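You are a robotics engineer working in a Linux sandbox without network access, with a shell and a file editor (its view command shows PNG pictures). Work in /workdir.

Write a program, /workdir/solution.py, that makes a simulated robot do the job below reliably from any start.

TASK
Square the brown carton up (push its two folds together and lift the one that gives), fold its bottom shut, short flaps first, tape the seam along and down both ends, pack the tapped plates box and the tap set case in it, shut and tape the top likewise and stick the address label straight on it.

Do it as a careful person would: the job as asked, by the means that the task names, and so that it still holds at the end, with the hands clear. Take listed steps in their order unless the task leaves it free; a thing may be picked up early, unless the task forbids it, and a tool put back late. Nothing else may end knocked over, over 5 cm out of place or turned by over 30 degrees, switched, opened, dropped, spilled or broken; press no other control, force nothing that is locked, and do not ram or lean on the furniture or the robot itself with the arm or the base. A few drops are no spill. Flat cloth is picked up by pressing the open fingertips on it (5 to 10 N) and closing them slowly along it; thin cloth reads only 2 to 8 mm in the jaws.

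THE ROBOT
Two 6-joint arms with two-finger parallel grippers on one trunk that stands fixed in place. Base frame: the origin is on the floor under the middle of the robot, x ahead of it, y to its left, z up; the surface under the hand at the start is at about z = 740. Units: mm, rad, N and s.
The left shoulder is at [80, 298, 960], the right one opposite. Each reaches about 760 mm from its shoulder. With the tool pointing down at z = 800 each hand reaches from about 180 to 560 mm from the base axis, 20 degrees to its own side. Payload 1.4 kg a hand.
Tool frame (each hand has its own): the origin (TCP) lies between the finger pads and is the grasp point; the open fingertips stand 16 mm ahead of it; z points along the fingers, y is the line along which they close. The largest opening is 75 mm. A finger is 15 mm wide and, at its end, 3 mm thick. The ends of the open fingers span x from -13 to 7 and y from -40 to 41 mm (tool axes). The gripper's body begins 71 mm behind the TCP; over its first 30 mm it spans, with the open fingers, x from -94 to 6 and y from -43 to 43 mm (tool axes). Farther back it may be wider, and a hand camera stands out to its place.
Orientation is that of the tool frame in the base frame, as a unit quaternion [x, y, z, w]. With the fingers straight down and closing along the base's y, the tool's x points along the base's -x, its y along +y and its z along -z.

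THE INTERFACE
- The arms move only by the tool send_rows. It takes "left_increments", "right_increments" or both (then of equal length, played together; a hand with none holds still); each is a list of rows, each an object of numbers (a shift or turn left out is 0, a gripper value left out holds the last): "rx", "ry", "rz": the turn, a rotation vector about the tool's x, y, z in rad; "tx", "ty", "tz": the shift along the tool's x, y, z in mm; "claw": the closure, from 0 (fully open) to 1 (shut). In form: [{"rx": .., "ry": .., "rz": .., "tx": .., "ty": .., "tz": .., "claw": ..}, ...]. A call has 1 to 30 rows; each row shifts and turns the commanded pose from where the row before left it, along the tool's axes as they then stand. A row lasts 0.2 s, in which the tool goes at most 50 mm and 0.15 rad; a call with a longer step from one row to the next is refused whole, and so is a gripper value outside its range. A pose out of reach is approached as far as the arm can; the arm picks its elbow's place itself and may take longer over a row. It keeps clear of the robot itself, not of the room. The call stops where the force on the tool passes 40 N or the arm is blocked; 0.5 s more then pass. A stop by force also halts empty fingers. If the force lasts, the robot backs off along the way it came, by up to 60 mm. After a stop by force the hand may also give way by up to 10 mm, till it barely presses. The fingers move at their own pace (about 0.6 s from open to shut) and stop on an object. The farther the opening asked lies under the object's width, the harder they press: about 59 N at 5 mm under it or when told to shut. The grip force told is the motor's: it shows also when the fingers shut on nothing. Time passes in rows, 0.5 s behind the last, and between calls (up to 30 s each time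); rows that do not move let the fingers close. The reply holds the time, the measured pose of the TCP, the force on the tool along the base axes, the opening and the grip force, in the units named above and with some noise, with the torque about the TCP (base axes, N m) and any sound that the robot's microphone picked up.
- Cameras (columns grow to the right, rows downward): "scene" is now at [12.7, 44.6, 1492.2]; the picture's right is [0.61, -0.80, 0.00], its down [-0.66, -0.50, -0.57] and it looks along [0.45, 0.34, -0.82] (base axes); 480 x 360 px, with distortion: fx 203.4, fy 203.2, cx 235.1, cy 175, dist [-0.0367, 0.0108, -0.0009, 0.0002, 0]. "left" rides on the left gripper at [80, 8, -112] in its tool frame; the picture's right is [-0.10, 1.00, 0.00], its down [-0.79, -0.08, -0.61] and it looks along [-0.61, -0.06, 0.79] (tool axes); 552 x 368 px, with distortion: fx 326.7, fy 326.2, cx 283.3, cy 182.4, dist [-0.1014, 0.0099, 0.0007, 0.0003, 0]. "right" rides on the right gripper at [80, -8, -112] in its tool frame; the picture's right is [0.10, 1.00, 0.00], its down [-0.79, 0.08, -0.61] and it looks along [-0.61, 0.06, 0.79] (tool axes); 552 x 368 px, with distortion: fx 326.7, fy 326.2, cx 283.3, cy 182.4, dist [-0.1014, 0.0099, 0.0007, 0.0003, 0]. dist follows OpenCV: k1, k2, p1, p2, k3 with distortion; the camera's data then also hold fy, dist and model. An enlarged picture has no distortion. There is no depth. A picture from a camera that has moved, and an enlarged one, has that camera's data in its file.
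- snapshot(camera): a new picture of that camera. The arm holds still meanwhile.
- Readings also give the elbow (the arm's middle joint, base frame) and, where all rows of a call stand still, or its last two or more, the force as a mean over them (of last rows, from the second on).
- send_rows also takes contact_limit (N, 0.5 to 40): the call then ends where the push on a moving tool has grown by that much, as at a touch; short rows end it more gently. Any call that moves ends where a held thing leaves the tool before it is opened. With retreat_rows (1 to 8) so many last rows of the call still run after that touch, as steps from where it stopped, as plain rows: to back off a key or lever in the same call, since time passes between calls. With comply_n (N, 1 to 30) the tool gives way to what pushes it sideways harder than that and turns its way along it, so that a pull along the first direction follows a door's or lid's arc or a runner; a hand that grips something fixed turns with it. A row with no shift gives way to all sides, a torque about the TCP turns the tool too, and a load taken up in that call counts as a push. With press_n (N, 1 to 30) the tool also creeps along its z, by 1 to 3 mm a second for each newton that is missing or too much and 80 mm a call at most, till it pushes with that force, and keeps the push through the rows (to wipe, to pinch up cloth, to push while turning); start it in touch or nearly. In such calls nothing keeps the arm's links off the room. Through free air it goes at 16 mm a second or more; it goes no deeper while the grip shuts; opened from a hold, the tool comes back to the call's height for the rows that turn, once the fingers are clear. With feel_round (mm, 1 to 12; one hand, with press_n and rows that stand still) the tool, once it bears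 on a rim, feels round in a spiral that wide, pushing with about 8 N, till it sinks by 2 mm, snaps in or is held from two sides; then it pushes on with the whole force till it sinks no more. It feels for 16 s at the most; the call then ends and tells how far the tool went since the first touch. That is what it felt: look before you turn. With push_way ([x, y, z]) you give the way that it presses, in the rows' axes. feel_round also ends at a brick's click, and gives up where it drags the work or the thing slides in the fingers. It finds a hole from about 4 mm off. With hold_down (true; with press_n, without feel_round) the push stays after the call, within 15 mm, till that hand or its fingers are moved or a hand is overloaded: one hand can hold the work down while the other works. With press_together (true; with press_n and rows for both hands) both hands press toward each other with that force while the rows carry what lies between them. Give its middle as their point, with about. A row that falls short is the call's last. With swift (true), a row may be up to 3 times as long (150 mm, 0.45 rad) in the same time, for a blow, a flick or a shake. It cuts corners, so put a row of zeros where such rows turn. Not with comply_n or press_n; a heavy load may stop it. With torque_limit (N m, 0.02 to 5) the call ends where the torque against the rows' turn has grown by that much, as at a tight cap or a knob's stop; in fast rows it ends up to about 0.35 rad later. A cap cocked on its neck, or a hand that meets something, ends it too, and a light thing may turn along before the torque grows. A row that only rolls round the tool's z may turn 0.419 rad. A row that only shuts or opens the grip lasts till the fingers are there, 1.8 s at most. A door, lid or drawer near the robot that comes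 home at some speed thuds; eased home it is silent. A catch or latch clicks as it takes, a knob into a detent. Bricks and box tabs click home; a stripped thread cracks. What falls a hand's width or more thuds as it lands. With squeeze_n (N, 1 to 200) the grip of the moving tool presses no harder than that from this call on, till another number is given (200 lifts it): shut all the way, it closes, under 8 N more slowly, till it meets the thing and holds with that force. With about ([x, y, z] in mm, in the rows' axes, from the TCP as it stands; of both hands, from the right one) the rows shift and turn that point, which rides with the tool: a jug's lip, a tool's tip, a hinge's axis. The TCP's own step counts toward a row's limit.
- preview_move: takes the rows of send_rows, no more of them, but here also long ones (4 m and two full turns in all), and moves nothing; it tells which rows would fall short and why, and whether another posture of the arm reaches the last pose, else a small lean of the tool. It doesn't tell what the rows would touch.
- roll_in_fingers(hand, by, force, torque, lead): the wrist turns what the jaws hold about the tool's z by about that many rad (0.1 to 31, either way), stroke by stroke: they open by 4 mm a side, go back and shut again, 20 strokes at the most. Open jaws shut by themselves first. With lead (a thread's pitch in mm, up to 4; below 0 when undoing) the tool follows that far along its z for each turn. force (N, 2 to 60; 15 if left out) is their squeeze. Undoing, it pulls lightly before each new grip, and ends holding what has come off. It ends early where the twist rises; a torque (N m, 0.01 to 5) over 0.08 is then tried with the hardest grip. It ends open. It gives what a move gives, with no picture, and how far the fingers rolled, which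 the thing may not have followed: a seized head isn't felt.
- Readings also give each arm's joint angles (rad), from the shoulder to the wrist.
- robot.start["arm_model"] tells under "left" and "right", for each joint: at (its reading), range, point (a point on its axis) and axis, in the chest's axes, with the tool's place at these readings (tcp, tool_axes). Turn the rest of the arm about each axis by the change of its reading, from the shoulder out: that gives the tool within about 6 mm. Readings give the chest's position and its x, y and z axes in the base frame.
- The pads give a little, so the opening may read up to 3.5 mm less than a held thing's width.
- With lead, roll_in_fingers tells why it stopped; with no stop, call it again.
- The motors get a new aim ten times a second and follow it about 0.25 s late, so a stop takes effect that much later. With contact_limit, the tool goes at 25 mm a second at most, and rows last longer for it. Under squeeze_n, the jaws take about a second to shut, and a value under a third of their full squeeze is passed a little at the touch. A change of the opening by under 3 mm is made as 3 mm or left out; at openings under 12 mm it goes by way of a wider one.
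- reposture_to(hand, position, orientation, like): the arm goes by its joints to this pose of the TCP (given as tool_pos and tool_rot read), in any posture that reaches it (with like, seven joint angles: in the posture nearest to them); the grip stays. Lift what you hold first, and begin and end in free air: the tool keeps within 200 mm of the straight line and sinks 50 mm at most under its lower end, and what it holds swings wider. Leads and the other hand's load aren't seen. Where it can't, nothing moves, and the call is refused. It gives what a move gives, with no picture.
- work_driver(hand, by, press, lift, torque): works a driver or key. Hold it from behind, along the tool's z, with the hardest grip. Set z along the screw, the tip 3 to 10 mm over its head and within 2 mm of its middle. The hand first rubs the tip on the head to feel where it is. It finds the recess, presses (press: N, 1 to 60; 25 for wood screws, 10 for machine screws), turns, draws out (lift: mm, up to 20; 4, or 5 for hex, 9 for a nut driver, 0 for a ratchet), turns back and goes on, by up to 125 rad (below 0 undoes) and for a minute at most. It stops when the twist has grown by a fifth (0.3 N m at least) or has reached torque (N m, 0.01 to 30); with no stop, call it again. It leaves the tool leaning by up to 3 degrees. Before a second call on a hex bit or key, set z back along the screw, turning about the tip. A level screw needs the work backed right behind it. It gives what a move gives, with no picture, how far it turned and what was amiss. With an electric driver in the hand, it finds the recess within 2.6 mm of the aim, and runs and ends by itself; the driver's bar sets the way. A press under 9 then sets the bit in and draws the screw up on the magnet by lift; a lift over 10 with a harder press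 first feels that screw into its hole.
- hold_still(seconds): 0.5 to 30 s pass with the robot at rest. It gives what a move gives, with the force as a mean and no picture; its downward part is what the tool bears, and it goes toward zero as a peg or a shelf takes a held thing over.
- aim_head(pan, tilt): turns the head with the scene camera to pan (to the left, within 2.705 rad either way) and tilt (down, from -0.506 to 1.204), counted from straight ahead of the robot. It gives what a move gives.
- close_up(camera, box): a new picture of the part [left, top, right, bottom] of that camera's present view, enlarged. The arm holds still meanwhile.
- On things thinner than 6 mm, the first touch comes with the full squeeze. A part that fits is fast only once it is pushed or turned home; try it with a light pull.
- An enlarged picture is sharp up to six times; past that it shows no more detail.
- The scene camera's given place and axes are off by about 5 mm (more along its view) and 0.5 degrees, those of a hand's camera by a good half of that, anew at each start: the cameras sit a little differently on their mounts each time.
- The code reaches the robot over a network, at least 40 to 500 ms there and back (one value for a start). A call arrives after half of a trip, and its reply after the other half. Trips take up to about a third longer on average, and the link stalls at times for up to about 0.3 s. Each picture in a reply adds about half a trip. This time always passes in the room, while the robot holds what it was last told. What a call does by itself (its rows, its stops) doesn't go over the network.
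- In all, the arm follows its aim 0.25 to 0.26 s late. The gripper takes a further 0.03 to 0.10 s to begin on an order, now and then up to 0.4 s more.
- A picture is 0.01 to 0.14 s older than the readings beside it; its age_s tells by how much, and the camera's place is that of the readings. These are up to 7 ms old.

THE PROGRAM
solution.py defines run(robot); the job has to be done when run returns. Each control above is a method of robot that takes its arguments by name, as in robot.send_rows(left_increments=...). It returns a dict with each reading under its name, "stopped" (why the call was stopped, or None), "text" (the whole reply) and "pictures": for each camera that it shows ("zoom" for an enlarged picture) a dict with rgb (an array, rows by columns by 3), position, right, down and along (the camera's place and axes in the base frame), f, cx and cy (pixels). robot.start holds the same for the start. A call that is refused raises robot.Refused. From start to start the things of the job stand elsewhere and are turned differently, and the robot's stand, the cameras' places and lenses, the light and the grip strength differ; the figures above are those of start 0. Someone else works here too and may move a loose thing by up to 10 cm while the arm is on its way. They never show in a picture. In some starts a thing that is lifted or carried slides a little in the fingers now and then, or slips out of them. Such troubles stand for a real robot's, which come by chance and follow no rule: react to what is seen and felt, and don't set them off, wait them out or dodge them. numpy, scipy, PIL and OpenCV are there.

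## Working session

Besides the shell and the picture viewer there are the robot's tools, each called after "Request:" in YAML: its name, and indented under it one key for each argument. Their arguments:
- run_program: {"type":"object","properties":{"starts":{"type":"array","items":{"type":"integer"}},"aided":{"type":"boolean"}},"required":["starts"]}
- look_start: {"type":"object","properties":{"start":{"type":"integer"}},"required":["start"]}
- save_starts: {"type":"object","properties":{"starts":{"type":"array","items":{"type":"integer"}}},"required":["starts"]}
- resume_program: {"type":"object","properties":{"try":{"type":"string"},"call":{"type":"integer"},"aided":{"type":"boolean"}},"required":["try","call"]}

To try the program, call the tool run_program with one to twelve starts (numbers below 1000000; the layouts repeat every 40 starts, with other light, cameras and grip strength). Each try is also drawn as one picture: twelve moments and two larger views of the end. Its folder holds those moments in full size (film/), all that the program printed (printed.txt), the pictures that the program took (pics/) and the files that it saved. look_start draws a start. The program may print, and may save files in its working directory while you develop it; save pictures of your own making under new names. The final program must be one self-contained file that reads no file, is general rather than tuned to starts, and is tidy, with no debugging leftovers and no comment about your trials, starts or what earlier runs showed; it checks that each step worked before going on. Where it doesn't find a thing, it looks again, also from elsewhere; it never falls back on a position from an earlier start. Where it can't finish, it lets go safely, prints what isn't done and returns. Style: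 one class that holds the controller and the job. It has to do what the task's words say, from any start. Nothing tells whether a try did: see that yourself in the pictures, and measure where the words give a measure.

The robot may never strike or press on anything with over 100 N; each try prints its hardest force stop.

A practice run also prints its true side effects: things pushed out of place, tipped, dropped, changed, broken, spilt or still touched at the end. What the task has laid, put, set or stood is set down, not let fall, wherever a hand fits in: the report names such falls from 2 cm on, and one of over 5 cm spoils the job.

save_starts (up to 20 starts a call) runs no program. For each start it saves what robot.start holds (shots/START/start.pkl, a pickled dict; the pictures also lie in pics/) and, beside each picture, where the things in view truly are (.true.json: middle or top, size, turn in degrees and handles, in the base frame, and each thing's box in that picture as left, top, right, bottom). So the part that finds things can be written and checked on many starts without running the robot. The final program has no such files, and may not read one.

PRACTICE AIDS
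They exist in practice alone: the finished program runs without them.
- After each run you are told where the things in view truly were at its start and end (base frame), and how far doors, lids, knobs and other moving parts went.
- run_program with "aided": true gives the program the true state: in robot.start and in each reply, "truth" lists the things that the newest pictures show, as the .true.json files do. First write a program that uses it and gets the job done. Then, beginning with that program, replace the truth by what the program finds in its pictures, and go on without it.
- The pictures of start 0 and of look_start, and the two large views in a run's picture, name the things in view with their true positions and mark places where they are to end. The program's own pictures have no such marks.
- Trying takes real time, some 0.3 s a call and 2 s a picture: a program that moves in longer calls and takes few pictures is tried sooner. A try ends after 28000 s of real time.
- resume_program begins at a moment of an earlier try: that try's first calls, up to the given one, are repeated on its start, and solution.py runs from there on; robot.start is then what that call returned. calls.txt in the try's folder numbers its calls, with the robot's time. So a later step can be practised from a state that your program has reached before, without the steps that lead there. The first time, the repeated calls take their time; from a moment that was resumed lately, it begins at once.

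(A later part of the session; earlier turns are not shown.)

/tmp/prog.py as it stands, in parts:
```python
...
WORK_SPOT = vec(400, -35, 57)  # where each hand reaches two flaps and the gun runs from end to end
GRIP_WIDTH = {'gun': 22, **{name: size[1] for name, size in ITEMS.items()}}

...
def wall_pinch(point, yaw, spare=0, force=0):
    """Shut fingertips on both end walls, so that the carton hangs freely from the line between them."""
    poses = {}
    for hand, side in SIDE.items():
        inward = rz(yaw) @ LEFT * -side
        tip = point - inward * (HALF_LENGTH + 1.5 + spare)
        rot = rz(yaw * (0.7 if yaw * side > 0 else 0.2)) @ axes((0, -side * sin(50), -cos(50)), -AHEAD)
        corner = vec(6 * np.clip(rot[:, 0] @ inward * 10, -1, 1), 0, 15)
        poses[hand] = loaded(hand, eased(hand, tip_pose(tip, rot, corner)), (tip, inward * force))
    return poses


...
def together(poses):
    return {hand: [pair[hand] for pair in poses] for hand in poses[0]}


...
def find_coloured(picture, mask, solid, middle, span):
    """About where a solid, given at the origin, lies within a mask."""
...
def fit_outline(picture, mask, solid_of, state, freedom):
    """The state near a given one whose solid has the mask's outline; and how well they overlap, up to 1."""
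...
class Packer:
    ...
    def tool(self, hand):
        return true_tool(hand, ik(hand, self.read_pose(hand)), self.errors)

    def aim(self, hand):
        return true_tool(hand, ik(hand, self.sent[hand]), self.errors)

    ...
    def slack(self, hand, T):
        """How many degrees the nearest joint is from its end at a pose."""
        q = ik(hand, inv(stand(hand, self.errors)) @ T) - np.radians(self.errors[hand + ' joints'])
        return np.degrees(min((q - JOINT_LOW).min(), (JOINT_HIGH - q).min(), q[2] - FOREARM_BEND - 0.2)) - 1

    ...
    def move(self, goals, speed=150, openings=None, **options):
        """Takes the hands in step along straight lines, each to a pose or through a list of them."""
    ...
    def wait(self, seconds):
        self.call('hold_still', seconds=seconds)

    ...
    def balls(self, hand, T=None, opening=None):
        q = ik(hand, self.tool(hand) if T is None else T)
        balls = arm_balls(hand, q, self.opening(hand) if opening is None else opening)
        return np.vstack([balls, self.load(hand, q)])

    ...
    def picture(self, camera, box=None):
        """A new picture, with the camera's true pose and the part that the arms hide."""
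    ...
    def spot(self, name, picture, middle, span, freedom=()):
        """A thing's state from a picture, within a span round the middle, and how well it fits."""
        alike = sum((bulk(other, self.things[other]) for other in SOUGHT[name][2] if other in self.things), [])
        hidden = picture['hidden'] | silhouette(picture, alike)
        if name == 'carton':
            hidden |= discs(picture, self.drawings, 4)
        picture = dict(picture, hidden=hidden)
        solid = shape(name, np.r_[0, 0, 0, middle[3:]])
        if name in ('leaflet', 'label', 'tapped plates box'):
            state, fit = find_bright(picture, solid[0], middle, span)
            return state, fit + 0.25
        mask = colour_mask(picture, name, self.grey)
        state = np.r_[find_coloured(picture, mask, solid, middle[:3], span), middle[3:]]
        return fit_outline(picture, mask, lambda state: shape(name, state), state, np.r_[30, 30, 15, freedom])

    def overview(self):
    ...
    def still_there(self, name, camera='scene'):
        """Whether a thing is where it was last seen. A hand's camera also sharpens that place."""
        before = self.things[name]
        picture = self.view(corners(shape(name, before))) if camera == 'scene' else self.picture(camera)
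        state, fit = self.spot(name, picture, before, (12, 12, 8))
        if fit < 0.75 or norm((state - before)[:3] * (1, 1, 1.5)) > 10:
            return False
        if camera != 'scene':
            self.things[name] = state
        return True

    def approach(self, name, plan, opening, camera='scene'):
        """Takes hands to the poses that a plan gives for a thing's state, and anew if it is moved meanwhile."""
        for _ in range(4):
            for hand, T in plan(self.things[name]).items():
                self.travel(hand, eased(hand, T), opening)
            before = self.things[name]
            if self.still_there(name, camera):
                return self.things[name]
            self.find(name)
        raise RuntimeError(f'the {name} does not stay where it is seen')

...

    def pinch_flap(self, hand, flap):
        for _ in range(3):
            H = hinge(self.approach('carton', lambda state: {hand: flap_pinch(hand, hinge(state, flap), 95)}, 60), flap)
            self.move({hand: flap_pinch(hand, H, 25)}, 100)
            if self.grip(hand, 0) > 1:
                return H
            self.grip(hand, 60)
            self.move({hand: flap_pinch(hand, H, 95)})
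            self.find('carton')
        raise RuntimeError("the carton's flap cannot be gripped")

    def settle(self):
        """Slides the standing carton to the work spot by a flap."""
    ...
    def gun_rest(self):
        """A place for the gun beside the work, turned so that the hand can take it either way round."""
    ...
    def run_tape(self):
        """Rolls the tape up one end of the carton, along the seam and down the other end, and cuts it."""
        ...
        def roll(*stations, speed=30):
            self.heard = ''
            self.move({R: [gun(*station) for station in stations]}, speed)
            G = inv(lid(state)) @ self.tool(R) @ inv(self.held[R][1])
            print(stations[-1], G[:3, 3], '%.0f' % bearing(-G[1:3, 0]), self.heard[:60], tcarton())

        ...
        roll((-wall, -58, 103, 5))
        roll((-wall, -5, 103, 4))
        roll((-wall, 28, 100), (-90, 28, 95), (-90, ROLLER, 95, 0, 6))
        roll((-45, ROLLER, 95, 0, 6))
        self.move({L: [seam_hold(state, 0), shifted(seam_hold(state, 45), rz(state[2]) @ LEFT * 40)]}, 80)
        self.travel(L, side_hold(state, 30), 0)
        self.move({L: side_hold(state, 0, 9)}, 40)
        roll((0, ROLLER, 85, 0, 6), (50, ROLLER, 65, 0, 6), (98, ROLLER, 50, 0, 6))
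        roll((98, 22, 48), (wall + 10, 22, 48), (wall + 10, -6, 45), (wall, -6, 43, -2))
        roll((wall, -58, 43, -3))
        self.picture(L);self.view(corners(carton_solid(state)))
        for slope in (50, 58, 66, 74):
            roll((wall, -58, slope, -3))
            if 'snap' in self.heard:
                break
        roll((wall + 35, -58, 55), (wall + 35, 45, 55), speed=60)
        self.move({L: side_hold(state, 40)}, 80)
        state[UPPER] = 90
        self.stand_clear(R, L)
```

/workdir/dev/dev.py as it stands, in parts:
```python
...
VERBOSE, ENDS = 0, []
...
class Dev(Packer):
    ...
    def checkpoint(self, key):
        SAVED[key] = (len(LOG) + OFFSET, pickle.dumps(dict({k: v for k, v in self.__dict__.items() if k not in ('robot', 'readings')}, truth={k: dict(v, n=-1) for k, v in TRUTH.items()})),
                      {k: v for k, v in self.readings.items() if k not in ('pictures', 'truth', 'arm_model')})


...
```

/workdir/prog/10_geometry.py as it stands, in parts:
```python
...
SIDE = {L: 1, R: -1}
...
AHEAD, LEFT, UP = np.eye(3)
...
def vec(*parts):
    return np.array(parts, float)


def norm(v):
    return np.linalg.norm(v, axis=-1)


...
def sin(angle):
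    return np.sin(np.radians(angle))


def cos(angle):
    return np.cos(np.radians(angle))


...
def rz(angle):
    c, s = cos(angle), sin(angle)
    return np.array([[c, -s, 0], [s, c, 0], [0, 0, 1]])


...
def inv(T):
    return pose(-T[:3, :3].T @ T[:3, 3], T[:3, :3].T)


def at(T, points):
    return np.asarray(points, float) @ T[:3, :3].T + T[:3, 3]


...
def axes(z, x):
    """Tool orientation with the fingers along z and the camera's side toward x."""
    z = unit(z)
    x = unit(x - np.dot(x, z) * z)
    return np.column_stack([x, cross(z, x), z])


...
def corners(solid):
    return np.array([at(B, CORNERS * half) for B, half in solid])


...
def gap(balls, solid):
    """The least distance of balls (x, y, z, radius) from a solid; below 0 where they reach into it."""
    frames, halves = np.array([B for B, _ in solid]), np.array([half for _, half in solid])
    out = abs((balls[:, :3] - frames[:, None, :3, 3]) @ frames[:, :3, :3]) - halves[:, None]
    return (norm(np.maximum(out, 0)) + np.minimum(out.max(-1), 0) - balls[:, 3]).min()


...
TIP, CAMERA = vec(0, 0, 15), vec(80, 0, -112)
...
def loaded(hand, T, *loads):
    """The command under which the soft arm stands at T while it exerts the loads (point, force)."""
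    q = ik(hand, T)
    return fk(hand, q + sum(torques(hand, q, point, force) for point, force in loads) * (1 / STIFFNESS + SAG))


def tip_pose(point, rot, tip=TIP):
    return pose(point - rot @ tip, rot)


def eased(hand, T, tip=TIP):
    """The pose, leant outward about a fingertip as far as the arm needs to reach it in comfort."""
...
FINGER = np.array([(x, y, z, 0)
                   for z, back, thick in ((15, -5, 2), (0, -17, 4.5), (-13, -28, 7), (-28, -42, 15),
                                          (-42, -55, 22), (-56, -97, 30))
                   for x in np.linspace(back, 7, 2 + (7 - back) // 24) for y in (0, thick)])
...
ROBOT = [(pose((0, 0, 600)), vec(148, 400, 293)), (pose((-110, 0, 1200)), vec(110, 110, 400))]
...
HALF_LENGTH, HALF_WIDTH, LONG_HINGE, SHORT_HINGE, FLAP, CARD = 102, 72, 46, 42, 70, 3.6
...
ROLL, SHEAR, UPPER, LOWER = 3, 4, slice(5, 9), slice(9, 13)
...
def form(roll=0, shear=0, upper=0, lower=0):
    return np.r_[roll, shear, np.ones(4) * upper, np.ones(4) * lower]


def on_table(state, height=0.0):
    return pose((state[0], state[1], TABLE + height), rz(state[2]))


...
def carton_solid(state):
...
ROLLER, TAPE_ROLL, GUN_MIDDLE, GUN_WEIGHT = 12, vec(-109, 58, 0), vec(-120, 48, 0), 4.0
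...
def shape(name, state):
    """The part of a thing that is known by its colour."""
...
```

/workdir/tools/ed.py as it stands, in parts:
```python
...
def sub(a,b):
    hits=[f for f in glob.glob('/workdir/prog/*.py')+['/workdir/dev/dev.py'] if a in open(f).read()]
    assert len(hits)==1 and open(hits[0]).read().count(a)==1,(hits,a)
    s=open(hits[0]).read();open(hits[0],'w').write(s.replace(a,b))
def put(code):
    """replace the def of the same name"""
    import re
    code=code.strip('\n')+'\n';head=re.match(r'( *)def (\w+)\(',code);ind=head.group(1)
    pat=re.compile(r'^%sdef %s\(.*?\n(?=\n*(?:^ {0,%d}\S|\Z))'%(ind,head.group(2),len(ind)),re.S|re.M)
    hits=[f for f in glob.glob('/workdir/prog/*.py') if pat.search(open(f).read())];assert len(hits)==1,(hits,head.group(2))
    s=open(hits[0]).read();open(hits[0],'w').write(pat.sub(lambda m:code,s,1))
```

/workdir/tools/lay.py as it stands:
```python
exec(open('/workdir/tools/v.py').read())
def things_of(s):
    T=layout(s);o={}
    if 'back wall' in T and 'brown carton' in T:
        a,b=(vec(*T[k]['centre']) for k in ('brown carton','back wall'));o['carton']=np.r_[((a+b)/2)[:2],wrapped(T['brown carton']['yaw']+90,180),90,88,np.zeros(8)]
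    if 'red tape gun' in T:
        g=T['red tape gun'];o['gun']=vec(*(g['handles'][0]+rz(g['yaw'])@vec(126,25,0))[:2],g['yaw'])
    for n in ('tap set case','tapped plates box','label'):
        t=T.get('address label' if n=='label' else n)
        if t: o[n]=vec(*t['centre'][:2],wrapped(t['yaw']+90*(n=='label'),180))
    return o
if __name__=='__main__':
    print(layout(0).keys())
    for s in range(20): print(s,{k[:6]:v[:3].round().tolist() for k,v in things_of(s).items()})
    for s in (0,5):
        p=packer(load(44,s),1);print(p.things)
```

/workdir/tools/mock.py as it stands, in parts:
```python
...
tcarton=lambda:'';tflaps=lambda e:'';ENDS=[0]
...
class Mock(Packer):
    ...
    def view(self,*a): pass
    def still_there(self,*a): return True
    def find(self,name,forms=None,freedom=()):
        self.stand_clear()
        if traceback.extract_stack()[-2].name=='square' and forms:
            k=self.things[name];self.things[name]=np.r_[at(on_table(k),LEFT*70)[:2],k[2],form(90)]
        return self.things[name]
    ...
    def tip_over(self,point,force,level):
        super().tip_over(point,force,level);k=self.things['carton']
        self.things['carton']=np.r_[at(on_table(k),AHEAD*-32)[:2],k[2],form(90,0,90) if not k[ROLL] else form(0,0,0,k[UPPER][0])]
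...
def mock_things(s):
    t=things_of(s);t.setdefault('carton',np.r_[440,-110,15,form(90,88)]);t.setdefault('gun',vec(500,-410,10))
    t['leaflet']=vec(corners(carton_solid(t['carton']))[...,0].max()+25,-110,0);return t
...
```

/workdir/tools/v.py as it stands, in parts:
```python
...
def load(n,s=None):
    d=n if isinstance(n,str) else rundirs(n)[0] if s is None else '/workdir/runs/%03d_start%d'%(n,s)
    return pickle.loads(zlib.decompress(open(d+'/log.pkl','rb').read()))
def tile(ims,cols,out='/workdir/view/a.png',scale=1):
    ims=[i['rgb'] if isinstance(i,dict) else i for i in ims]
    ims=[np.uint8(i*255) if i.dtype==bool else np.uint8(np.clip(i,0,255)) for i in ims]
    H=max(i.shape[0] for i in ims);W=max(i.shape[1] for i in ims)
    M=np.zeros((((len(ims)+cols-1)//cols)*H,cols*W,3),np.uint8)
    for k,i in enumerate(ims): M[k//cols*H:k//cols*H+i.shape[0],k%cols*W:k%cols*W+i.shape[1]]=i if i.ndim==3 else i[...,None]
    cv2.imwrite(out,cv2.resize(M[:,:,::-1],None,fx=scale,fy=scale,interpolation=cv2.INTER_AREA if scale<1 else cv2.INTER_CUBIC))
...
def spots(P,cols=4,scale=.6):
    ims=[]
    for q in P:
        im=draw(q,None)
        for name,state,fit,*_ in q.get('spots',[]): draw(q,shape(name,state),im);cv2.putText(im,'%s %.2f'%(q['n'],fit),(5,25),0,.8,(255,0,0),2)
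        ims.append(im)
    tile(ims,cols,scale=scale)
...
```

```bash
cd /workdir && cat tools/v.py tools/ed.py tools/m.py tools/mock.py; cat exp/d4.py; ls runs | tail -5; cat runs/054_start0/printed.txt | tail -30
```

```text
import sys,json,pickle,glob,os,zlib,time
exec(compile(''.join(open(f).read() for f in sorted(glob.glob('/workdir/prog/*.py'))),'/tmp/prog.py','exec'))
open('/tmp/prog.py','w').write(''.join(open(f).read() for f in sorted(glob.glob('/workdir/prog/*.py'))))
np.set_printoptions(precision=1,suppress=True,linewidth=200)
def rundirs(n): return sorted(glob.glob('/workdir/runs/%03d_*'%n),key=lambda d:int(d.split('start')[1]))
def load(n,s=None):
    d=n if isinstance(n,str) else rundirs(n)[0] if s is None else '/workdir/runs/%03d_start%d'%(n,s)
    return pickle.loads(zlib.decompress(open(d+'/log.pkl','rb').read()))
def tile(ims,cols,out='/workdir/view/a.png',scale=1):
    ims=[i['rgb'] if isinstance(i,dict) else i for i in ims]
    ims=[np.uint8(i*255) if i.dtype==bool else np.uint8(np.clip(i,0,255)) for i in ims]
    H=max(i.shape[0] for i in ims);W=max(i.shape[1] for i in ims)
    M=np.zeros((((len(ims)+cols-1)//cols)*H,cols*W,3),np.uint8)
    for k,i in enumerate(ims): M[k//cols*H:k//cols*H+i.shape[0],k%cols*W:k%cols*W+i.shape[1]]=i if i.ndim==3 else i[...,None]
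    cv2.imwrite(out,cv2.resize(M[:,:,::-1],None,fx=scale,fy=scale,interpolation=cv2.INTER_AREA if scale<1 else cv2.INTER_CUBIC))
def draw(p,solid,im=None,col=(0,255,255),hid=True):
    im=p['rgb'].copy() if im is None else im
    if hid: cv2.drawContours(im,cv2.findContours(np.uint8(p['hidden']),cv2.RETR_LIST,cv2.CHAIN_APPROX_NONE)[0],-1,(255,0,255),1)
    for c in (corners(solid) if solid else []): cv2.polylines(im,[cv2.convexHull(np.int32(np.clip(project(p,c),-9999,9999)*16))],True,col,1,cv2.LINE_AA,4)
    return im
def packer(D,key='end'):
    n,state,readings=D['saved'][key];p=Packer(type('S',(),{'start':readings}));p.__dict__.update(pickle.loads(state));return p
def layout(s):
    T={}
    for f in glob.glob('/workdir/shots/%d/pics/*.true.json'%s):
        for t in json.load(open(f))['things']: T[t['name'].replace('brown carton ','')]=t
    return T
def rect(p,F,hx,hy,s=3,grid=10):
    U,V=np.meshgrid(np.arange(-hx,hx,1/s),np.arange(hy,-hy,-1/s));uv=project(p,at(F,np.stack([U,V,0*U],-1))).astype(np.float32)
    im=cv2.remap(p['rgb'],uv[...,0],uv[...,1],cv2.INTER_CUBIC)
    if grid:
        g=im.copy();g[(hy%grid)*s::grid*s]=g[:,(hx%grid)*s::grid*s]=(0,255,255);g[hy*s]=g[:,hx*s]=(255,0,0);im=cv2.addWeighted(im,.7,g,.3,0)
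    return im
def spots(P,cols=4,scale=.6):
    ims=[]
    for q in P:
        im=draw(q,None)
        for name,state,fit,*_ in q.get('spots',[]): draw(q,shape(name,state),im);cv2.putText(im,'%s %.2f'%(q['n'],fit),(5,25),0,.8,(255,0,0),2)
        ims.append(im)
    tile(ims,cols,scale=scale)
def trace(D,who,hands=(L,R),F=np.eye(4),most=14,skip=0):
    n=0
    for i,l in enumerate(D['log']):
        if who in l['who'] and l['control'] in('send_rows','hold_still'):
            n+=1
            if n<=skip: continue
            if n>most+skip: break
            print(i+1+D['offset'],l['who'][-1],*['%s %s d%s F%s o%.0f'%(h[0],at(inv(F)@l['tool'][h],TIP),(at(l['aim'][h],TIP)-at(l['tool'][h],TIP))@F[:3,:3],(vec(*l[h+'_wrist_force'])@F[:3,:3]).round(),l[h+'_opening']) for h in hands])
import glob
def sub(a,b):
    hits=[f for f in glob.glob('/workdir/prog/*.py')+['/workdir/dev/dev.py'] if a in open(f).read()]
    assert len(hits)==1 and open(hits[0]).read().count(a)==1,(hits,a)
    s=open(hits[0]).read();open(hits[0],'w').write(s.replace(a,b))
def put(code):
    """replace the def of the same name"""
    import re
    code=code.strip('\n')+'\n';head=re.match(r'( *)def (\w+)\(',code);ind=head.group(1)
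    pat=re.compile(r'^%sdef %s\(.*?\n(?=\n*(?:^ {0,%d}\S|\Z))'%(ind,head.group(2),len(ind)),re.S|re.M)
    hits=[f for f in glob.glob('/workdir/prog/*.py') if pat.search(open(f).read())];assert len(hits)==1,(hits,head.group(2))
    s=open(hits[0]).read();open(hits[0],'w').write(pat.sub(lambda m:code,s,1))
exec(open('/workdir/tools/mock.py').read())
import builtins,io,contextlib
from multiprocessing import Pool
def f(s):
    o=io.StringIO()
    with contextlib.redirect_stdout(o):
        m=Mock(mock_things(s));t=time.process_time();print(s,end=' ')
        try:
            with contextlib.redirect_stdout(io.StringIO()):
                for n in sys.argv[2:]: eval('m.'+n+'()'*('(' not in n))
        except Exception as e: print(*['%s:%d' % (f.name, f.lineno) for f in traceback.extract_tb(e.__traceback__)[1:]], repr(e)[:300])
        print('%.0fs'%(time.process_time()-t),end='');m.report(4,4,36)
    return o.getvalue()
print(''.join(Pool().map(f,eval(sys.argv[1]))))
"""Kinematic stand-in: runs the steps without physics or vision; reports slack and clearance per move."""
exec(open('/workdir/tools/lay.py').read().split("if __name__")[0])
import traceback
tcarton=lambda:'';tflaps=lambda e:'';ENDS=[0]
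class Bot:
    class Refused(Exception): pass
class Mock(Packer):
    def __init__(self,things,quiet=False):
        b=Bot();b.start={}
        for h in SIDE:
            T=fk(h,vec(0.75*SIDE[h],-0.05,1.75,1.2,0,0));b.start.update({h+'_tool_pos':T[:3,3],h+'_tool_rot':Rotation.from_matrix(T[:3,:3]).as_quat(),h+'_opening':75})
        super().__init__(b);self.things=dict(things);self.worst={};self.next=None
    def call(self,control,**a):
        who=[f for f in traceback.extract_stack() if f.filename=='/tmp/prog.py' and f.name not in('play','move','travel','grip','push_on','relax')]
        key='%s:%d'%(who[-1].name,who[-1].lineno) if who else ''
        rows={h:a[h+'_increments'] for h in SIDE if h+'_increments' in a}
        assert len({len(r) for r in rows.values()})<2
        for k in range(max(map(len,rows.values()),default=0)):
            for h in rows:
                r=rows[h][k];t=vec(r['tx'],r['ty'],r['tz']);w=vec(r['rx'],r['ry'],r['rz'])
                if norm(t)>50 or norm(w)>.15: raise Bot.Refused('long row '+key)
                T=self.read_pose(h)@pose(t,turn(np.degrees(w)))
                self.readings.update({h+'_tool_pos':T[:3,3],h+'_tool_rot':Rotation.from_matrix(T[:3,:3]).as_quat()})
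                if 'claw' in r: self.readings[h+'_opening']=75*(1-r['claw'])
            A,B=self.balls(L),self.balls(R);hh=(cdist(A[:,:3],B[:,:3])-A[:,3:]-B[:,3]).min()
            for h in rows:
                v=vec(self.slack(h,self.tool(h)),gap(self.balls(h),self.obstacles('carton',*([self.target] if who and who[-1].name in('pick','put') else []))),hh)
                self.worst[key,h]=np.minimum(self.worst.get((key,h),v),v)
        self.heard+='rip snap'
        return {'stopped':None,'text':''}
    target=None
    def pick(self,hand,name,*a):
        self.target=name;return super().pick(hand,name,*a)
    def grip(self,hand,o,squeeze=200):
        super().grip(hand,o,squeeze)
        if o==0: self.readings[hand+'_opening']={'pick':GRIP_WIDTH.get(self.target)}.get(traceback.extract_stack()[-2].name,2.5)
        return self.opening(hand)
    def view(self,*a): pass
    def still_there(self,*a): return True
    def find(self,name,forms=None,freedom=()):
        self.stand_clear()
        if traceback.extract_stack()[-2].name=='square' and forms:
            k=self.things[name];self.things[name]=np.r_[at(on_table(k),LEFT*70)[:2],k[2],form(90)]
        return self.things[name]
    def slide(self,spot):
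        super().slide(spot);print('slide',(spot-self.things['carton'])[:2],end=' ');self.things['carton']=spot
    def park(self,name,zone):
        super().park(name,zone);print('park',name[:6],self.things[name],end=' ')
    def tip_over(self,point,force,level):
        super().tip_over(point,force,level);k=self.things['carton']
        self.things['carton']=np.r_[at(on_table(k),AHEAD*-32)[:2],k[2],form(90,0,90) if not k[ROLL] else form(0,0,0,k[UPPER][0])]
    def report(self,slack=4,room=8,hands=15):
        print();[print('    ',k,v) for k,v in self.worst.items() if (v<(slack,room,hands)).any()]
def mock_things(s):
    t=things_of(s);t.setdefault('carton',np.r_[440,-110,15,form(90,88)]);t.setdefault('gun',vec(500,-410,10))
    t['leaflet']=vec(corners(carton_solid(t['carton']))[...,0].max()+25,-110,0);return t
def staged(self,lower=0,upper=(53,53,90,90)):
    self.things['carton']=np.r_[WORK_SPOT,form(0,0,upper,lower)]
    self.things['tap set case']=vec(360,460,0);self.things['tapped plates box']=vec(360,340,0)
Mock.staged=staged;Mock.picture=lambda *a:None
def experiment(p):
    import re
    st=np.r_[WORK_SPOT,form(0,0,90,90)];p.held[R]='gun',TAPING_GRIP
    for z in (90,20,-58):
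      for dx in (0,-40):
        W=[shifted(p.holding(R,gun_on(st,126,z,a)),AHEAD*dx) for a in range(70,10,-2)]
        P=[p.sent[R]]+W
        rows=[dict(zip(('rx','ry','rz','tx','ty','tz'),np.r_[rotvec(inv(A)@B),(inv(A)@B)[:3,3]].tolist())) for A,B in zip(P,P[1:])]
        t=p.robot.preview_move(right_increments=rows)['text'];m=re.search(r'\(row (\d+): ([^;]*)',t)
        print(z,dx,m and (72-2*int(m.group(1)),m.group(2),arm_points(R,ik(R,W[int(m.group(1))-1]))[2:4]))
    del p.held[R]
    ENDS[:]=['bottom']
    p.things['carton'][UPPER]=53,53,90,90;p.things['carton'][SHEAR]=0;p.survey()
    p.take_gun();p.checkpoint(8);p.picture(R)
    p.run_tape();p.checkpoint(9);p.view(corners(carton_solid(p.things['carton'])))
050_start0
051_start0
052_start0
053_start0
054_start0
90 0 (32, "the arm would meet the robot's body", (array([  28.3,   -0.8, 1157.7]), array([  21.5,   64.1, 1122.8])))
90 -40 (44, "the arm would meet the robot's body", (array([  26.9,  -22.4, 1210.7]), array([  19.5,   39.3, 1170.4])))
20 0 (32, "the arm would meet the robot's body", (array([  28.3,   -0.1, 1087.4]), array([  21.4,   64.8, 1052.5])))
20 -40 (44, "the arm would meet the robot's body", (array([  26.8,  -21.5, 1140.5]), array([  19.5,   40.1, 1100.2])))
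-58 0 (32, "the arm would meet the robot's body", (array([  28.2,    0.5, 1009. ]), array([ 21.3,  65.4, 974. ])))
-58 -40 (44, "the arm would meet the robot's body", (array([  26.8,  -20.7, 1062.1]), array([  19.5,   40.9, 1021.8])))
  there? gun right True [-6.  -1.4 -0.1] 0.95 pic 16
  there? gun right True [2.9 4.7 0. ] 0.92 pic 17
  there? carton scene False [-21.9  14.2  -1.5] 0.84 pic 21
(-115.8, -58, 103, 5) [   0.1 -106.8  -56.1] 104  [422.5 -40.5 856. ] yaw 61 tilt 90 wall [87.3] [90, 90, 90, 93]
  #359 ['run_tape', 'roll', 'move']  ['heard: rip, rip']
(-115.8, -5, 103, 4) [  -1.  -109.9   -3.2] 104 rip, rip [422.5 -40.5 856. ] yaw 61 tilt 90 wall [87.3] [90, 90, 90, 93]
  #360 ['run_tape', 'roll', 'move']  ['heard: rip']
(-90, 12, 95, 0, 6) [ -2.  -92.8  10.5] 95 rip [423.  -40.5 856. ] yaw 61 tilt 90 wall [87.3] [90, 90, 90, 93]
  #361 ['run_tape', 'roll', 'move']  ['heard: rip']
(-45, 12, 95, 0, 6) [  2.8 -61.7  11.6] 92 rip [423.  -40.5 856. ] yaw 61 tilt 90 wall [87.3] [90, 90, 90, 93]
  #366 ['run_tape', 'roll', 'move']  ['heard: rip, rip, rip, rip, rip']
  #367 ['run_tape', 'roll', 'move']  ['heard: rip, rip, rip']
(98, 12, 50, 0, 6) [-1.8 91.4 13.7] 49 rip, rip, rip, rip, riprip, rip, rip [421.5 -43.5 856. ] yaw 61 tilt 90 wall [87.2] [90, 90, 90, 93]
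(115.8, -6, 43, -2) [  0.4 116.3  -7.2] 43  [421.  -44.5 856. ] yaw 62 tilt 90 wall [87.2] [90, 90, 90, 93]
(115.8, -58, 43, -3) [  0.9 114.6 -56.9] 43  [422.5 -46.  856. ] yaw 62 tilt 90 wall [87.2] [90, 90, 90, 93]
  #372 ['run_tape', 'roll', 'move']  ['heard: snap']
(115.8, -58, 50, -3) [  0.9 112.5 -56.2] 49 snap [424.5 -46.5 856. ] yaw 63 tilt 90 wall [87.3] [90, 90, 90, 93]
(150.8, 45, 55) [  1.7 149.1  45.6] 55  [424.5 -47.  856. ] yaw 63 tilt 90 wall [87.2] [90, 90, 90, 93]
calls 72 pics 30 cpu 6
```

```bash
cd /workdir && cat > /tmp/a.py <<'E'
exec(open('tools/v.py').read())
D=load(54);P=D['pics']
print([(i,p['camera'],p['n']) for i,p in enumerate(P)][14:])
tile([P[i] for i in (18,21,25,26,27,28)],3)
E
python3 /tmp/a.py
```

```text
[(14, 'scene', 326), (15, 'scene', 327), (16, 'right', 329), (17, 'right', 340), (18, 'right', 344), (19, 'scene', 346), (20, 'scene', 347), (21, 'scene', 349), (22, 'scene', 351), (23, 'scene', 352), (24, 'scene', 354), (25, 'left', 370), (26, 'scene', 371), (27, 'scene', 377), (28, 'scene', 378), (29, 'scene', 382)]
```

View /workdir/view/a.png

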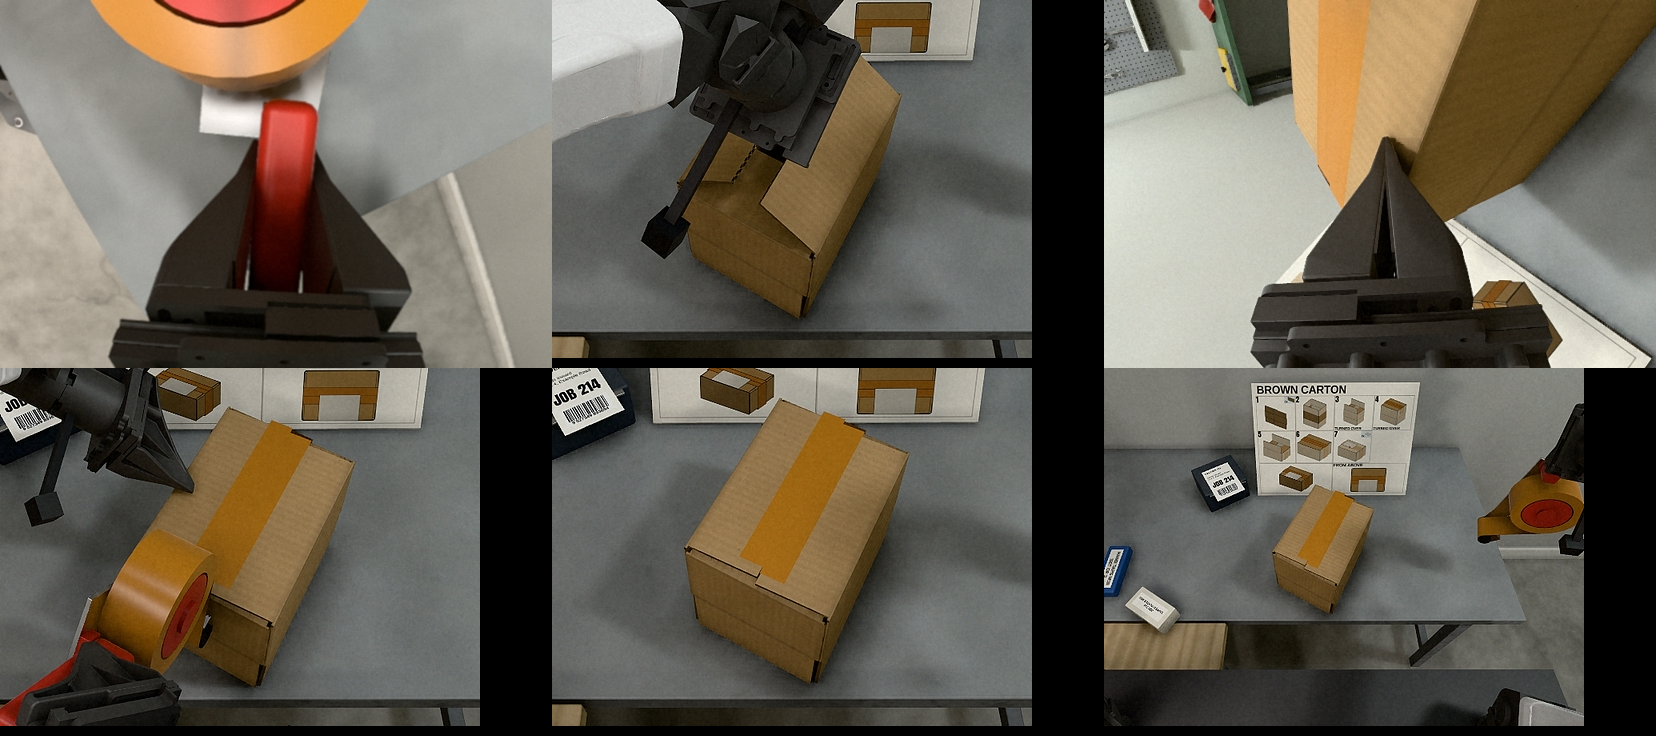

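```bash
cd /workdir && ls exp; for r in 028 029 030; do echo == $r; cut -c1-170 runs/${r}_*/printed.txt | head -40; done
```

```text
d1.py
d2.py
d3.py
d4.py
e1.py
e10.py
e11.py
e12.py
e13.py
e14.py
e15.py
e16.py
e17.py
e18.py
e19.py
e2.py
e20.py
e3.py
e4.py
e5.py
e6.py
e7.py
e8.py
e9.py
gun.py
== 028
#2 over s -86.7 e 2.8 z 29.8 Fd -1.0 Fz -3.7 [0.01, 0.1, 0.01]     flaps [103.5, 100.7, 90.7, 87.2] [360.0, -69.0, 856.0] -40.0 90
  #3  ['heard: rip']
#3 down s -89.9 e 2.9 z 11.1 Fd -1.3 Fz 2.9 [0.14, 0.35, 0.06]     flaps [103.5, 100.7, 90.7, 90.6] [360.0, -69.0, 856.0] -40.0 90
  #5  ['heard: rip']
#5 top s -71.8 e 6.0 z 11.0 Fd -1.1 Fz 3.5 [-0.04, 0.33, 0.02]     flaps [104.5, 100.7, 90.8, 90.6] [360.0, -70.0, 856.0] -40.0 90
  #6  ['heard: rip']
#6 top s -48.7 e 6.5 z 11.6 Fd -1.2 Fz 3.2 [0.02, 0.19, 0.02]     flaps [104.8, 100.7, 90.8, 90.6] [360.0, -70.0, 856.0] -40.0 90
#8 L off s -48.4 e 6.7 z 11.7 Fd -1.1 Fz 3.1 [0.09, 0.2, 0.0]     flaps [104.9, 100.7, 90.8, 90.6] [360.0, -70.0, 856.0] -40.0 90
  #10  ['heard: rip, rip']
#10 top s -6.5 e 5.6 z 12.0 Fd -0.7 Fz 2.6 [0.14, 0.09, 0.0]     flaps [104.9, 100.7, 90.8, 90.6] [360.0, -70.0, 856.0] -40.0 90
  #11  ['heard: rip']
#11 top s 36.3 e 6.1 z 11.5 Fd -0.3 Fz 2.9 [0.01, -0.03, 0.01]     flaps [104.9, 100.7, 90.7, 90.6] [360.0, -70.0, 856.0] -40.0 90
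  #13  ['heard: rip']
#13 top s 75.5 e 3.5 z 10.6 Fd -1.6 Fz 1.3 [-0.1, -0.18, 0.0]     flaps [104.8, 100.7, 90.7, 90.6] [360.0, -70.0, 856.0] -40.0 90
  #14  ['heard: rip']
#14 top s 95.3 e 1.3 z 9.8 Fd -1.5 Fz 0.7 [-0.06, -0.2, 0.01]     flaps [104.6, 100.7, 90.7, 90.6] [360.0, -70.0, 856.0] -40.0 90
== 029
#3 L l p[446.2   1.9 917.9] e[ -1.6 -20.5  38.8] F[-1.6  5.  23.7] o0.0
  #4  ['the left forearm leant on something, up to 11 N', 'heard: rip']
#4 over s 108.2 e 8.5 z 10.8 a 65.0 Fd -8.5 Fz 1.7 [0.45, 0.44, -0.04] [356.0, -75.0, 856.0]
  #5  ['the left forearm leant on something, up to 9 N']
#5 wall s 97.9 e 9.3 z 10.4 a 63.5 Fd -1.2 Fz 1.2 [0.33, 0.4, 0.0] [356.0, -74.0, 856.0]
  #7  ['the left forearm leant on something, up to 8 N']
#7 down s 95.1 e 24.5 z 8.7 a 62.6 Fd 0.0 Fz 9.8 [-0.07, 0.6, 0.12] [359.0, -71.0, 856.0]
  #8  ['the left forearm leant on something, up to 10 N']
#8 down s 90.3 e 38.3 z 4.4 a 61.1 Fd 3.2 Fz 16.0 [-0.15, 0.65, 0.27] [360.0, -70.0, 856.0]
  #10  ['the left forearm leant on something, up to 15 N', 'heard: rip']
#10 tilt s 71.6 e 23.2 z 4.2 a 52.2 Fd 2.3 Fz 11.9 [-0.86, -0.61, -0.14] [357.0, -74.0, 856.0]
  #11  ['heard: rip']
#11 tilt s 60.7 e 7.0 z -0.2 a 39.1 Fd 0.7 Fz 8.4 [-0.65, -1.08, 0.16] [354.0, -77.0, 856.0]
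#12 tilt s 58.5 e -5.7 z -1.3 a 32.9 Fd -0.0 Fz 6.3 [-0.71, -0.98, 0.07] [354.0, -77.0, 856.0]
#13 tilt s 59.7 e -13.4 z -2.6 a 27.4 Fd -2.0 Fz 4.5 [-0.8, -0.97, 0.16] [354.0, -77.0, 856.0]
#14 off s 90.7 e 0.5 z -6.1 a 41.9 Fd -1.0 Fz 9.4 [-1.39, -1.22, -0.19] [354.0, -77.0, 856.0]
  #16  ['right hand out of reach, approached as far as the arm can: row 12 (row 12: the arm would meet the other arm; short by 11.0 mm and 0.017 rad)', 'the left forearm 
#16 STOPPED l p[446.    0.7 918.2] e[ -1.8 -21.7  39.1] F[-2.2  3.8 21.8] o0.0 r p[ 238.4  112.4 1116.8] e[0. 0. 0.] F[ -5.   -0.8 -10.9] o21.8
   carton [355.0, -76.0, 856.0] -40.0 90 bb=91 fb=91 lb~104 rb=101 ft=8 lt=1 rt~-0 bw=93 lw~87 rw=87
== 030
#3 L l p[437.   44.5 919.5] e[-2.7 -8.1 31.6] F[-0.2  3.7 15. ] o0.0
#4 over s 131.0 e 3.9 z -6.2 a 64.9 Fd -0.1 Fz -3.2 [0.11, 0.18, -0.01] [359.0, -71.0, 856.0]
#5 wall s 121.8 e 6.0 z -6.9 a 65.5 Fd 3.3 Fz -4.3 [0.46, 0.61, -0.07] [359.0, -72.0, 856.0]
  #7  ['heard: snap, rip, snap']
#7 down s 121.9 e 13.6 z -21.1 a 65.7 Fd 3.0 Fz -0.2 [0.2, 0.53, -0.05] [359.0, -72.0, 856.0]
#8 down s 119.0 e 34.3 z -23.1 a 64.7 Fd 6.5 Fz 5.6 [0.17, 0.74, -0.1] [359.0, -72.0, 856.0]
  #10  ['heard: rip, snap']
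#10 tilt s 117.8 e 28.1 z -30.7 a 57.2 Fd 5.4 Fz 1.7 [0.49, 0.44, 0.12] [361.0, -75.0, 856.0]
  #11  ['heard: rip, snap']
#11 tilt s 118.1 e 23.3 z -34.4 a 51.5 Fd 2.7 Fz -0.5 [0.63, 0.07, 0.31] [361.0, -76.0, 856.0]
  #12  ['heard: rip']
#12 tilt s 118.7 e 8.1 z -52.5 a 47.2 Fd 3.4 Fz -3.6 [0.69, 0.74, 0.1] [361.0, -76.0, 856.0]
#13 tilt s 118.8 e 7.2 z -54.5 a 42.3 Fd 6.1 Fz -3.8 [0.61, 0.78, -0.08] [361.0, -76.0, 856.0]
#14 off s 152.0 e 6.0 z -55.2 a 55.0 Fd 0.7 Fz -4.1 [0.21, 0.18, -0.02] [361.0, -76.0, 856.0]
  #16  ['heard: snap']
#16 up s 150.0 e 6.4 z 59.8 a 64.7 Fd 0.3 Fz -4.6 [0.19, 0.14, 0.02] [361.0, -76.0, 856.0]
```

```bash
cd /workdir && cat > /tmp/a.py <<'E'
exec(open('tools/v.py').read())
D=load(54);P=D['pics']
for i in (20,21,23,24): print(P[i]['truth']['left wall']['centre'],P[i]['truth']['right wall']['centre'],[(s[1][:5],s[2]) for s in P[i]['spots']])
print(list(P[27]['truth']))
spots([P[i] for i in (20,21,23,24)],4,.9)
E
python3 /tmp/a.py
```

```text
[334.0, 9.0, 856.0] [513.0, -89.0, 856.0] [(array([417.7, -40.7,  61.1,   0. ,   0. ]), np.float64(0.9676400538469504))]
[334.0, 9.0, 856.0] [513.0, -89.0, 856.0] [(array([395.8, -26.5,  59.5,   0. ,   0. ]), np.float64(0.8442793031896926))]
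[334.0, 9.0, 856.0] [513.0, -89.0, 856.0] [(array([417.8, -40.7,  61. ,   0. ,   0. ]), np.float64(0.966854688470296))]
[334.0, 9.0, 856.0] [513.0, -89.0, 856.0] [(array([415.4, -36.9,  61. ,   0. ,   0. ]), np.float64(0.9803045349222111))]
['brown carton', 'tapped plates box', 'inside', 'address label', 'left bottom flap', 'right bottom flap', 'front bottom flap', 'back bottom flap', 'right wall', 'left wall', 'back wall', 'right top flap', 'left top flap', 'front top flap', 'back top flap', 'leaflet', 'knurled thumb nut', 'thick washer', 'drill bush', 'jig parts board', 'red tape gun', 'jig base', 'bush plate', 'plate rest', 'tap set case', 'label feeder']
```

View /workdir/view/a.png

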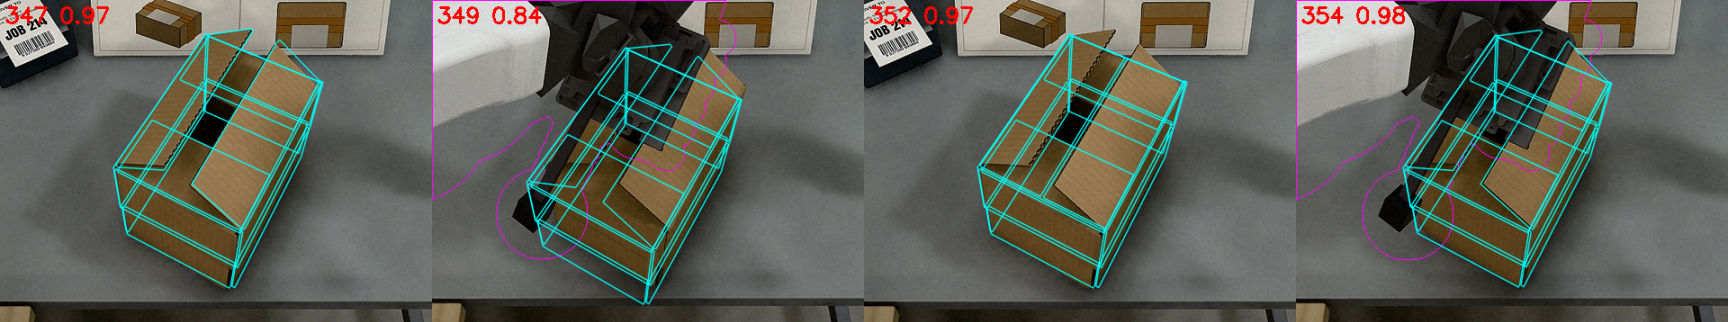

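```bash
cd /workdir
cat > /tmp/e.py <<'E'
exec(open('tools/ed.py').read())
sub('''        state = np.r_[find_coloured(picture, mask, solid, middle[:3], span), middle[3:]]
        return fit_outline(picture, mask, lambda state: shape(name, state), state, np.r_[30, 30, 15, freedom])
''','''        guesses = [np.r_[find_coloured(picture, mask, solid, middle[:3], span), middle[3:]]] + [middle] * (span[0] < 30)
        return max((fit_outline(picture, mask, lambda state: shape(name, state), guess, np.r_[30, 30, 15, freedom])
                    for guess in guesses), key=lambda pair: pair[1])
''')
sub('''            before = self.things[name]
            if self.still_there(name, camera):''','''            if self.still_there(name, camera):''')
sub('''        roll((98, 22, 48), (wall + 10, 22, 48), (wall + 10, -6, 45), (wall, -6, 43, -2))
        roll((wall, -58, 43, -3))
        self.picture(L);self.view(corners(carton_solid(state)))
''','''        roll((106, ROLLER, 47, 0, 6))
        roll((112, 10, 45, 0, 4))
        roll((wall + 5, 0, 43))
        roll((wall, -6, 43, -3))
        roll((wall, -30, 43, -4))
        roll((wall, -58, 43, -4))
        self.view(corners(carton_solid(state)))
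''')
sub('''    def pinch_flap(self, hand, flap):''','''    def turn_upright(self):
        """Turns the carton from its flaps onto a side, and from there onto its taped bottom."""
        state = self.find('carton')
        for _ in range(6):
            if state[ROLL]:
                self.tip_over((-32 * sin(state[ROLL]), 54), 6, LONG_HINGE + 34)
            else:
                self.tip_over((-50, 98), 6, HALF_WIDTH + 52)
            standing = form(lower=90) if state[ROLL] else form(upper=90)
            state = self.find('carton', [standing, form(90, upper=90), form(-90, upper=90)])
            print(state[:5], tcarton())
            if state[LOWER][0]:
                return
        raise RuntimeError('the carton does not turn over')

    def pinch_flap(self, hand, flap):''')
E
python3 /tmp/e.py
cat > exp/d4.py <<'E'
def experiment(p):
    ENDS[:]=['bottom']
    p.run_tape();p.checkpoint(9);p.view(corners(carton_solid(p.things['carton'])))
    p.put(R,p.gun_rest());p.checkpoint(10)
    ENDS[:]=['top']
    p.turn_upright();p.checkpoint(11)
    p.settle();p.checkpoint(12)
E
cat >> tools/mock.py <<'E'
E
OMP_NUM_THREADS=1 python3 tools/m.py "[0,3,7]" staged take_gun run_tape "put(R,m.gun_rest())" turn_upright settle; ./build -r 054_start0 8 exp/d4.py
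```

```text
0 6s
     ('approach:977', 'left') [  7.6 -30.  219.4]
     ('stand_clear:892', 'left') [  7.6  -9.  182.5]
     ('tip_over:1190', 'left') [ 16.3 -30.  216.5]
     ('tip_over:1192', 'left') [ 19.8 -28.5 168.3]
     ('tip_over:1192', 'right') [  2.2  66.2 168.3]
     ('tip_over:1195', 'left') [ 14.5  -9.  184.7]
3 6s
     ('approach:977', 'right') [  7.5  -3.5 264. ]
     ('approach:977', 'left') [  7.6 -30.  219.4]
     ('stand_clear:892', 'left') [  7.6  -9.  182.5]
     ('tip_over:1190', 'left') [ 16.3 -30.  216.5]
     ('tip_over:1192', 'left') [ 19.8 -28.5 168.3]
     ('tip_over:1192', 'right') [  2.2  19.4 168.3]
     ('tip_over:1195', 'left') [ 14.5  -9.  184.7]
7 6s
     ('approach:977', 'left') [  7.6 -30.  219.4]
     ('stand_clear:892', 'left') [  7.6  -9.  182.5]
     ('tip_over:1190', 'left') [ 16.3 -30.  216.5]
     ('tip_over:1192', 'left') [ 19.8 -28.5 168.3]
     ('tip_over:1192', 'right') [  2.2  66.2 168.3]
     ('tip_over:1195', 'left') [ 14.5  -9.  184.7]

resume 054_start0 343
```

```bash
cd /workdir && cat > /tmp/a.py <<'E'
exec(open('tools/mock.py').read())
m=Mock(mock_things(0))
def wp(point,yaw,hand,share,tilt,cam,spare,force):
    side=SIDE[hand];inward = rz(yaw) @ LEFT * -side
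    tip = point - inward * (HALF_LENGTH + 1.5 + spare)
    rot = rz(yaw * share) @ axes((0, -side * sin(tilt), -cos(tilt)), -AHEAD)@rz(cam)
    corner = vec(6 * np.clip(rot[:, 0] @ inward * 10, -1, 1), 0, 15)
    T=eased(hand, tip_pose(tip, rot, corner))
    return T,loaded(hand,T , (tip, inward * force))
for hand in SIDE:
  res=[]
  for share in (0,.2,.35,.5,.7,.85,1):
    for tilt in (40,50):
      for cam in (0,-30,30,180):
        w=np.full(3,99.)
        for x,y,yaw in itertools.product((385,425),(-55,-20),(52,66)):
            st=np.r_[x,y,yaw,form(upper=90)]
            for h,sp,f in ((98,30,0),(98,0,6),(168,0,6)):
                T,C=wp(at(on_table(st),(-50,0,h)),yaw,hand,share,tilt,cam,sp,f)
                B=m.balls(hand,T,0)
                w=np.minimum(w,[m.slack(hand,C),gap(B,ROBOT),gap(B[2*len(FINGER):],carton_solid(st))])
        res.append((min(w[0]*2,w[1],w[2]),share,tilt,cam,w))
  for r in sorted(res,key=lambda r:-r[0])[:5]+[r for r in res if r[1:4]==((.7 if hand==L else .2),50,0)]: print(hand,r[1:])
E
python3 /tmp/a.py
```

```text
left (0.7, 40, 0, array([12.6, 17.3, 19.3]))
left (0.7, 50, 0, array([ 9. , 11.3, 23.4]))
left (0.5, 50, 0, array([12.5, 14.1,  7.7]))
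left (0.5, 40, 0, array([21.6, 30.9,  4.8]))
left (0.85, 40, 0, array([ 0.6,  7.8, 28. ]))
left (0.7, 50, 0, array([ 9. , 11.3, 23.4]))
right (0, 50, 30, array([15.3, 59.1, 43.3]))
right (0, 50, -30, array([12.5, 64.9, 27.3]))
right (0, 50, 0, array([12.2, 58.6, 33.3]))
right (0, 40, 30, array([12. , 62.8, 37.7]))
right (0, 40, -30, array([ 8.6, 65.5, 23. ]))
right (0.2, 50, 0, array([ 1.4, 57.3, 34.2]))
```

```bash
cd /workdir && cat > /tmp/e.py <<'E'
exec(open('tools/ed.py').read())
sub("rz(yaw * (0.7 if yaw * side > 0 else 0.2))","rz(0.65 * yaw * (yaw * side > 0))")
sub("GRIP_WIDTH = {","TURNING_SPOT = vec(440, -40, 25)\nGRIP_WIDTH = {")
put('''
    def tip_over(self, point, force, level, spot=None):
        """Lifts the carton by a point (across, height) of its end walls till it has swung under that point, carries
        it to a spot, and sets it down with the point at a level."""
        def pinch(place, height=point[1], spare=0, force=0):
            return wall_pinch(at(on_table(place), (point[0], 0, height)), place[2], spare, force)

        state = self.approach('carton', lambda state: pinch(state, spare=30), 0)
        here, there = state[:3], state[:3] if spot is None else spot
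        top = 10 + norm(at(inv(on_table(state)), corners(carton_solid(state)))[..., ::2] - point).max()
        self.move(pinch(here, spare=6), 80)
        stations = [np.r_[here, point[1]]] * 2 + [np.r_[here, top], np.r_[there, top], np.r_[there, level - 5]]
        for a, b in zip(stations, stations[1:]):
            self.move(together([pinch(place, place[3], 0, force) for place in np.linspace(a, b, 5)]), 30)
            self.wait(0.5)
            print(' ', tcarton(), *[(at(self.aim(h), TIP) - at(self.tool(h), TIP)) @ rz(b[2]) for h in SIDE])
        self.move(pinch(there, level - 5, 30), 50)
        self.things['carton'] = np.r_[there, state[3:]]
''')
sub("self.tip_over((-50, 98), 6, HALF_WIDTH + 52)","self.tip_over((-50, 98), 6, HALF_WIDTH + 52, TURNING_SPOT)")
E
python3 /tmp/e.py; sed -i 's/def tip_over(self,point,force,level):/def tip_over(self,*a):/; s/super().tip_over(point,force,level)/super().tip_over(*a)/' tools/mock.py
OMP_NUM_THREADS=1 python3 tools/m.py "[0,3,7]" staged take_gun run_tape "put(R,m.gun_rest())" turn_upright settle; ./build -r 054_start0 8 exp/d4.py
```

```text
0 5s
3 5s
7 5s

resume 054_start0 343
```

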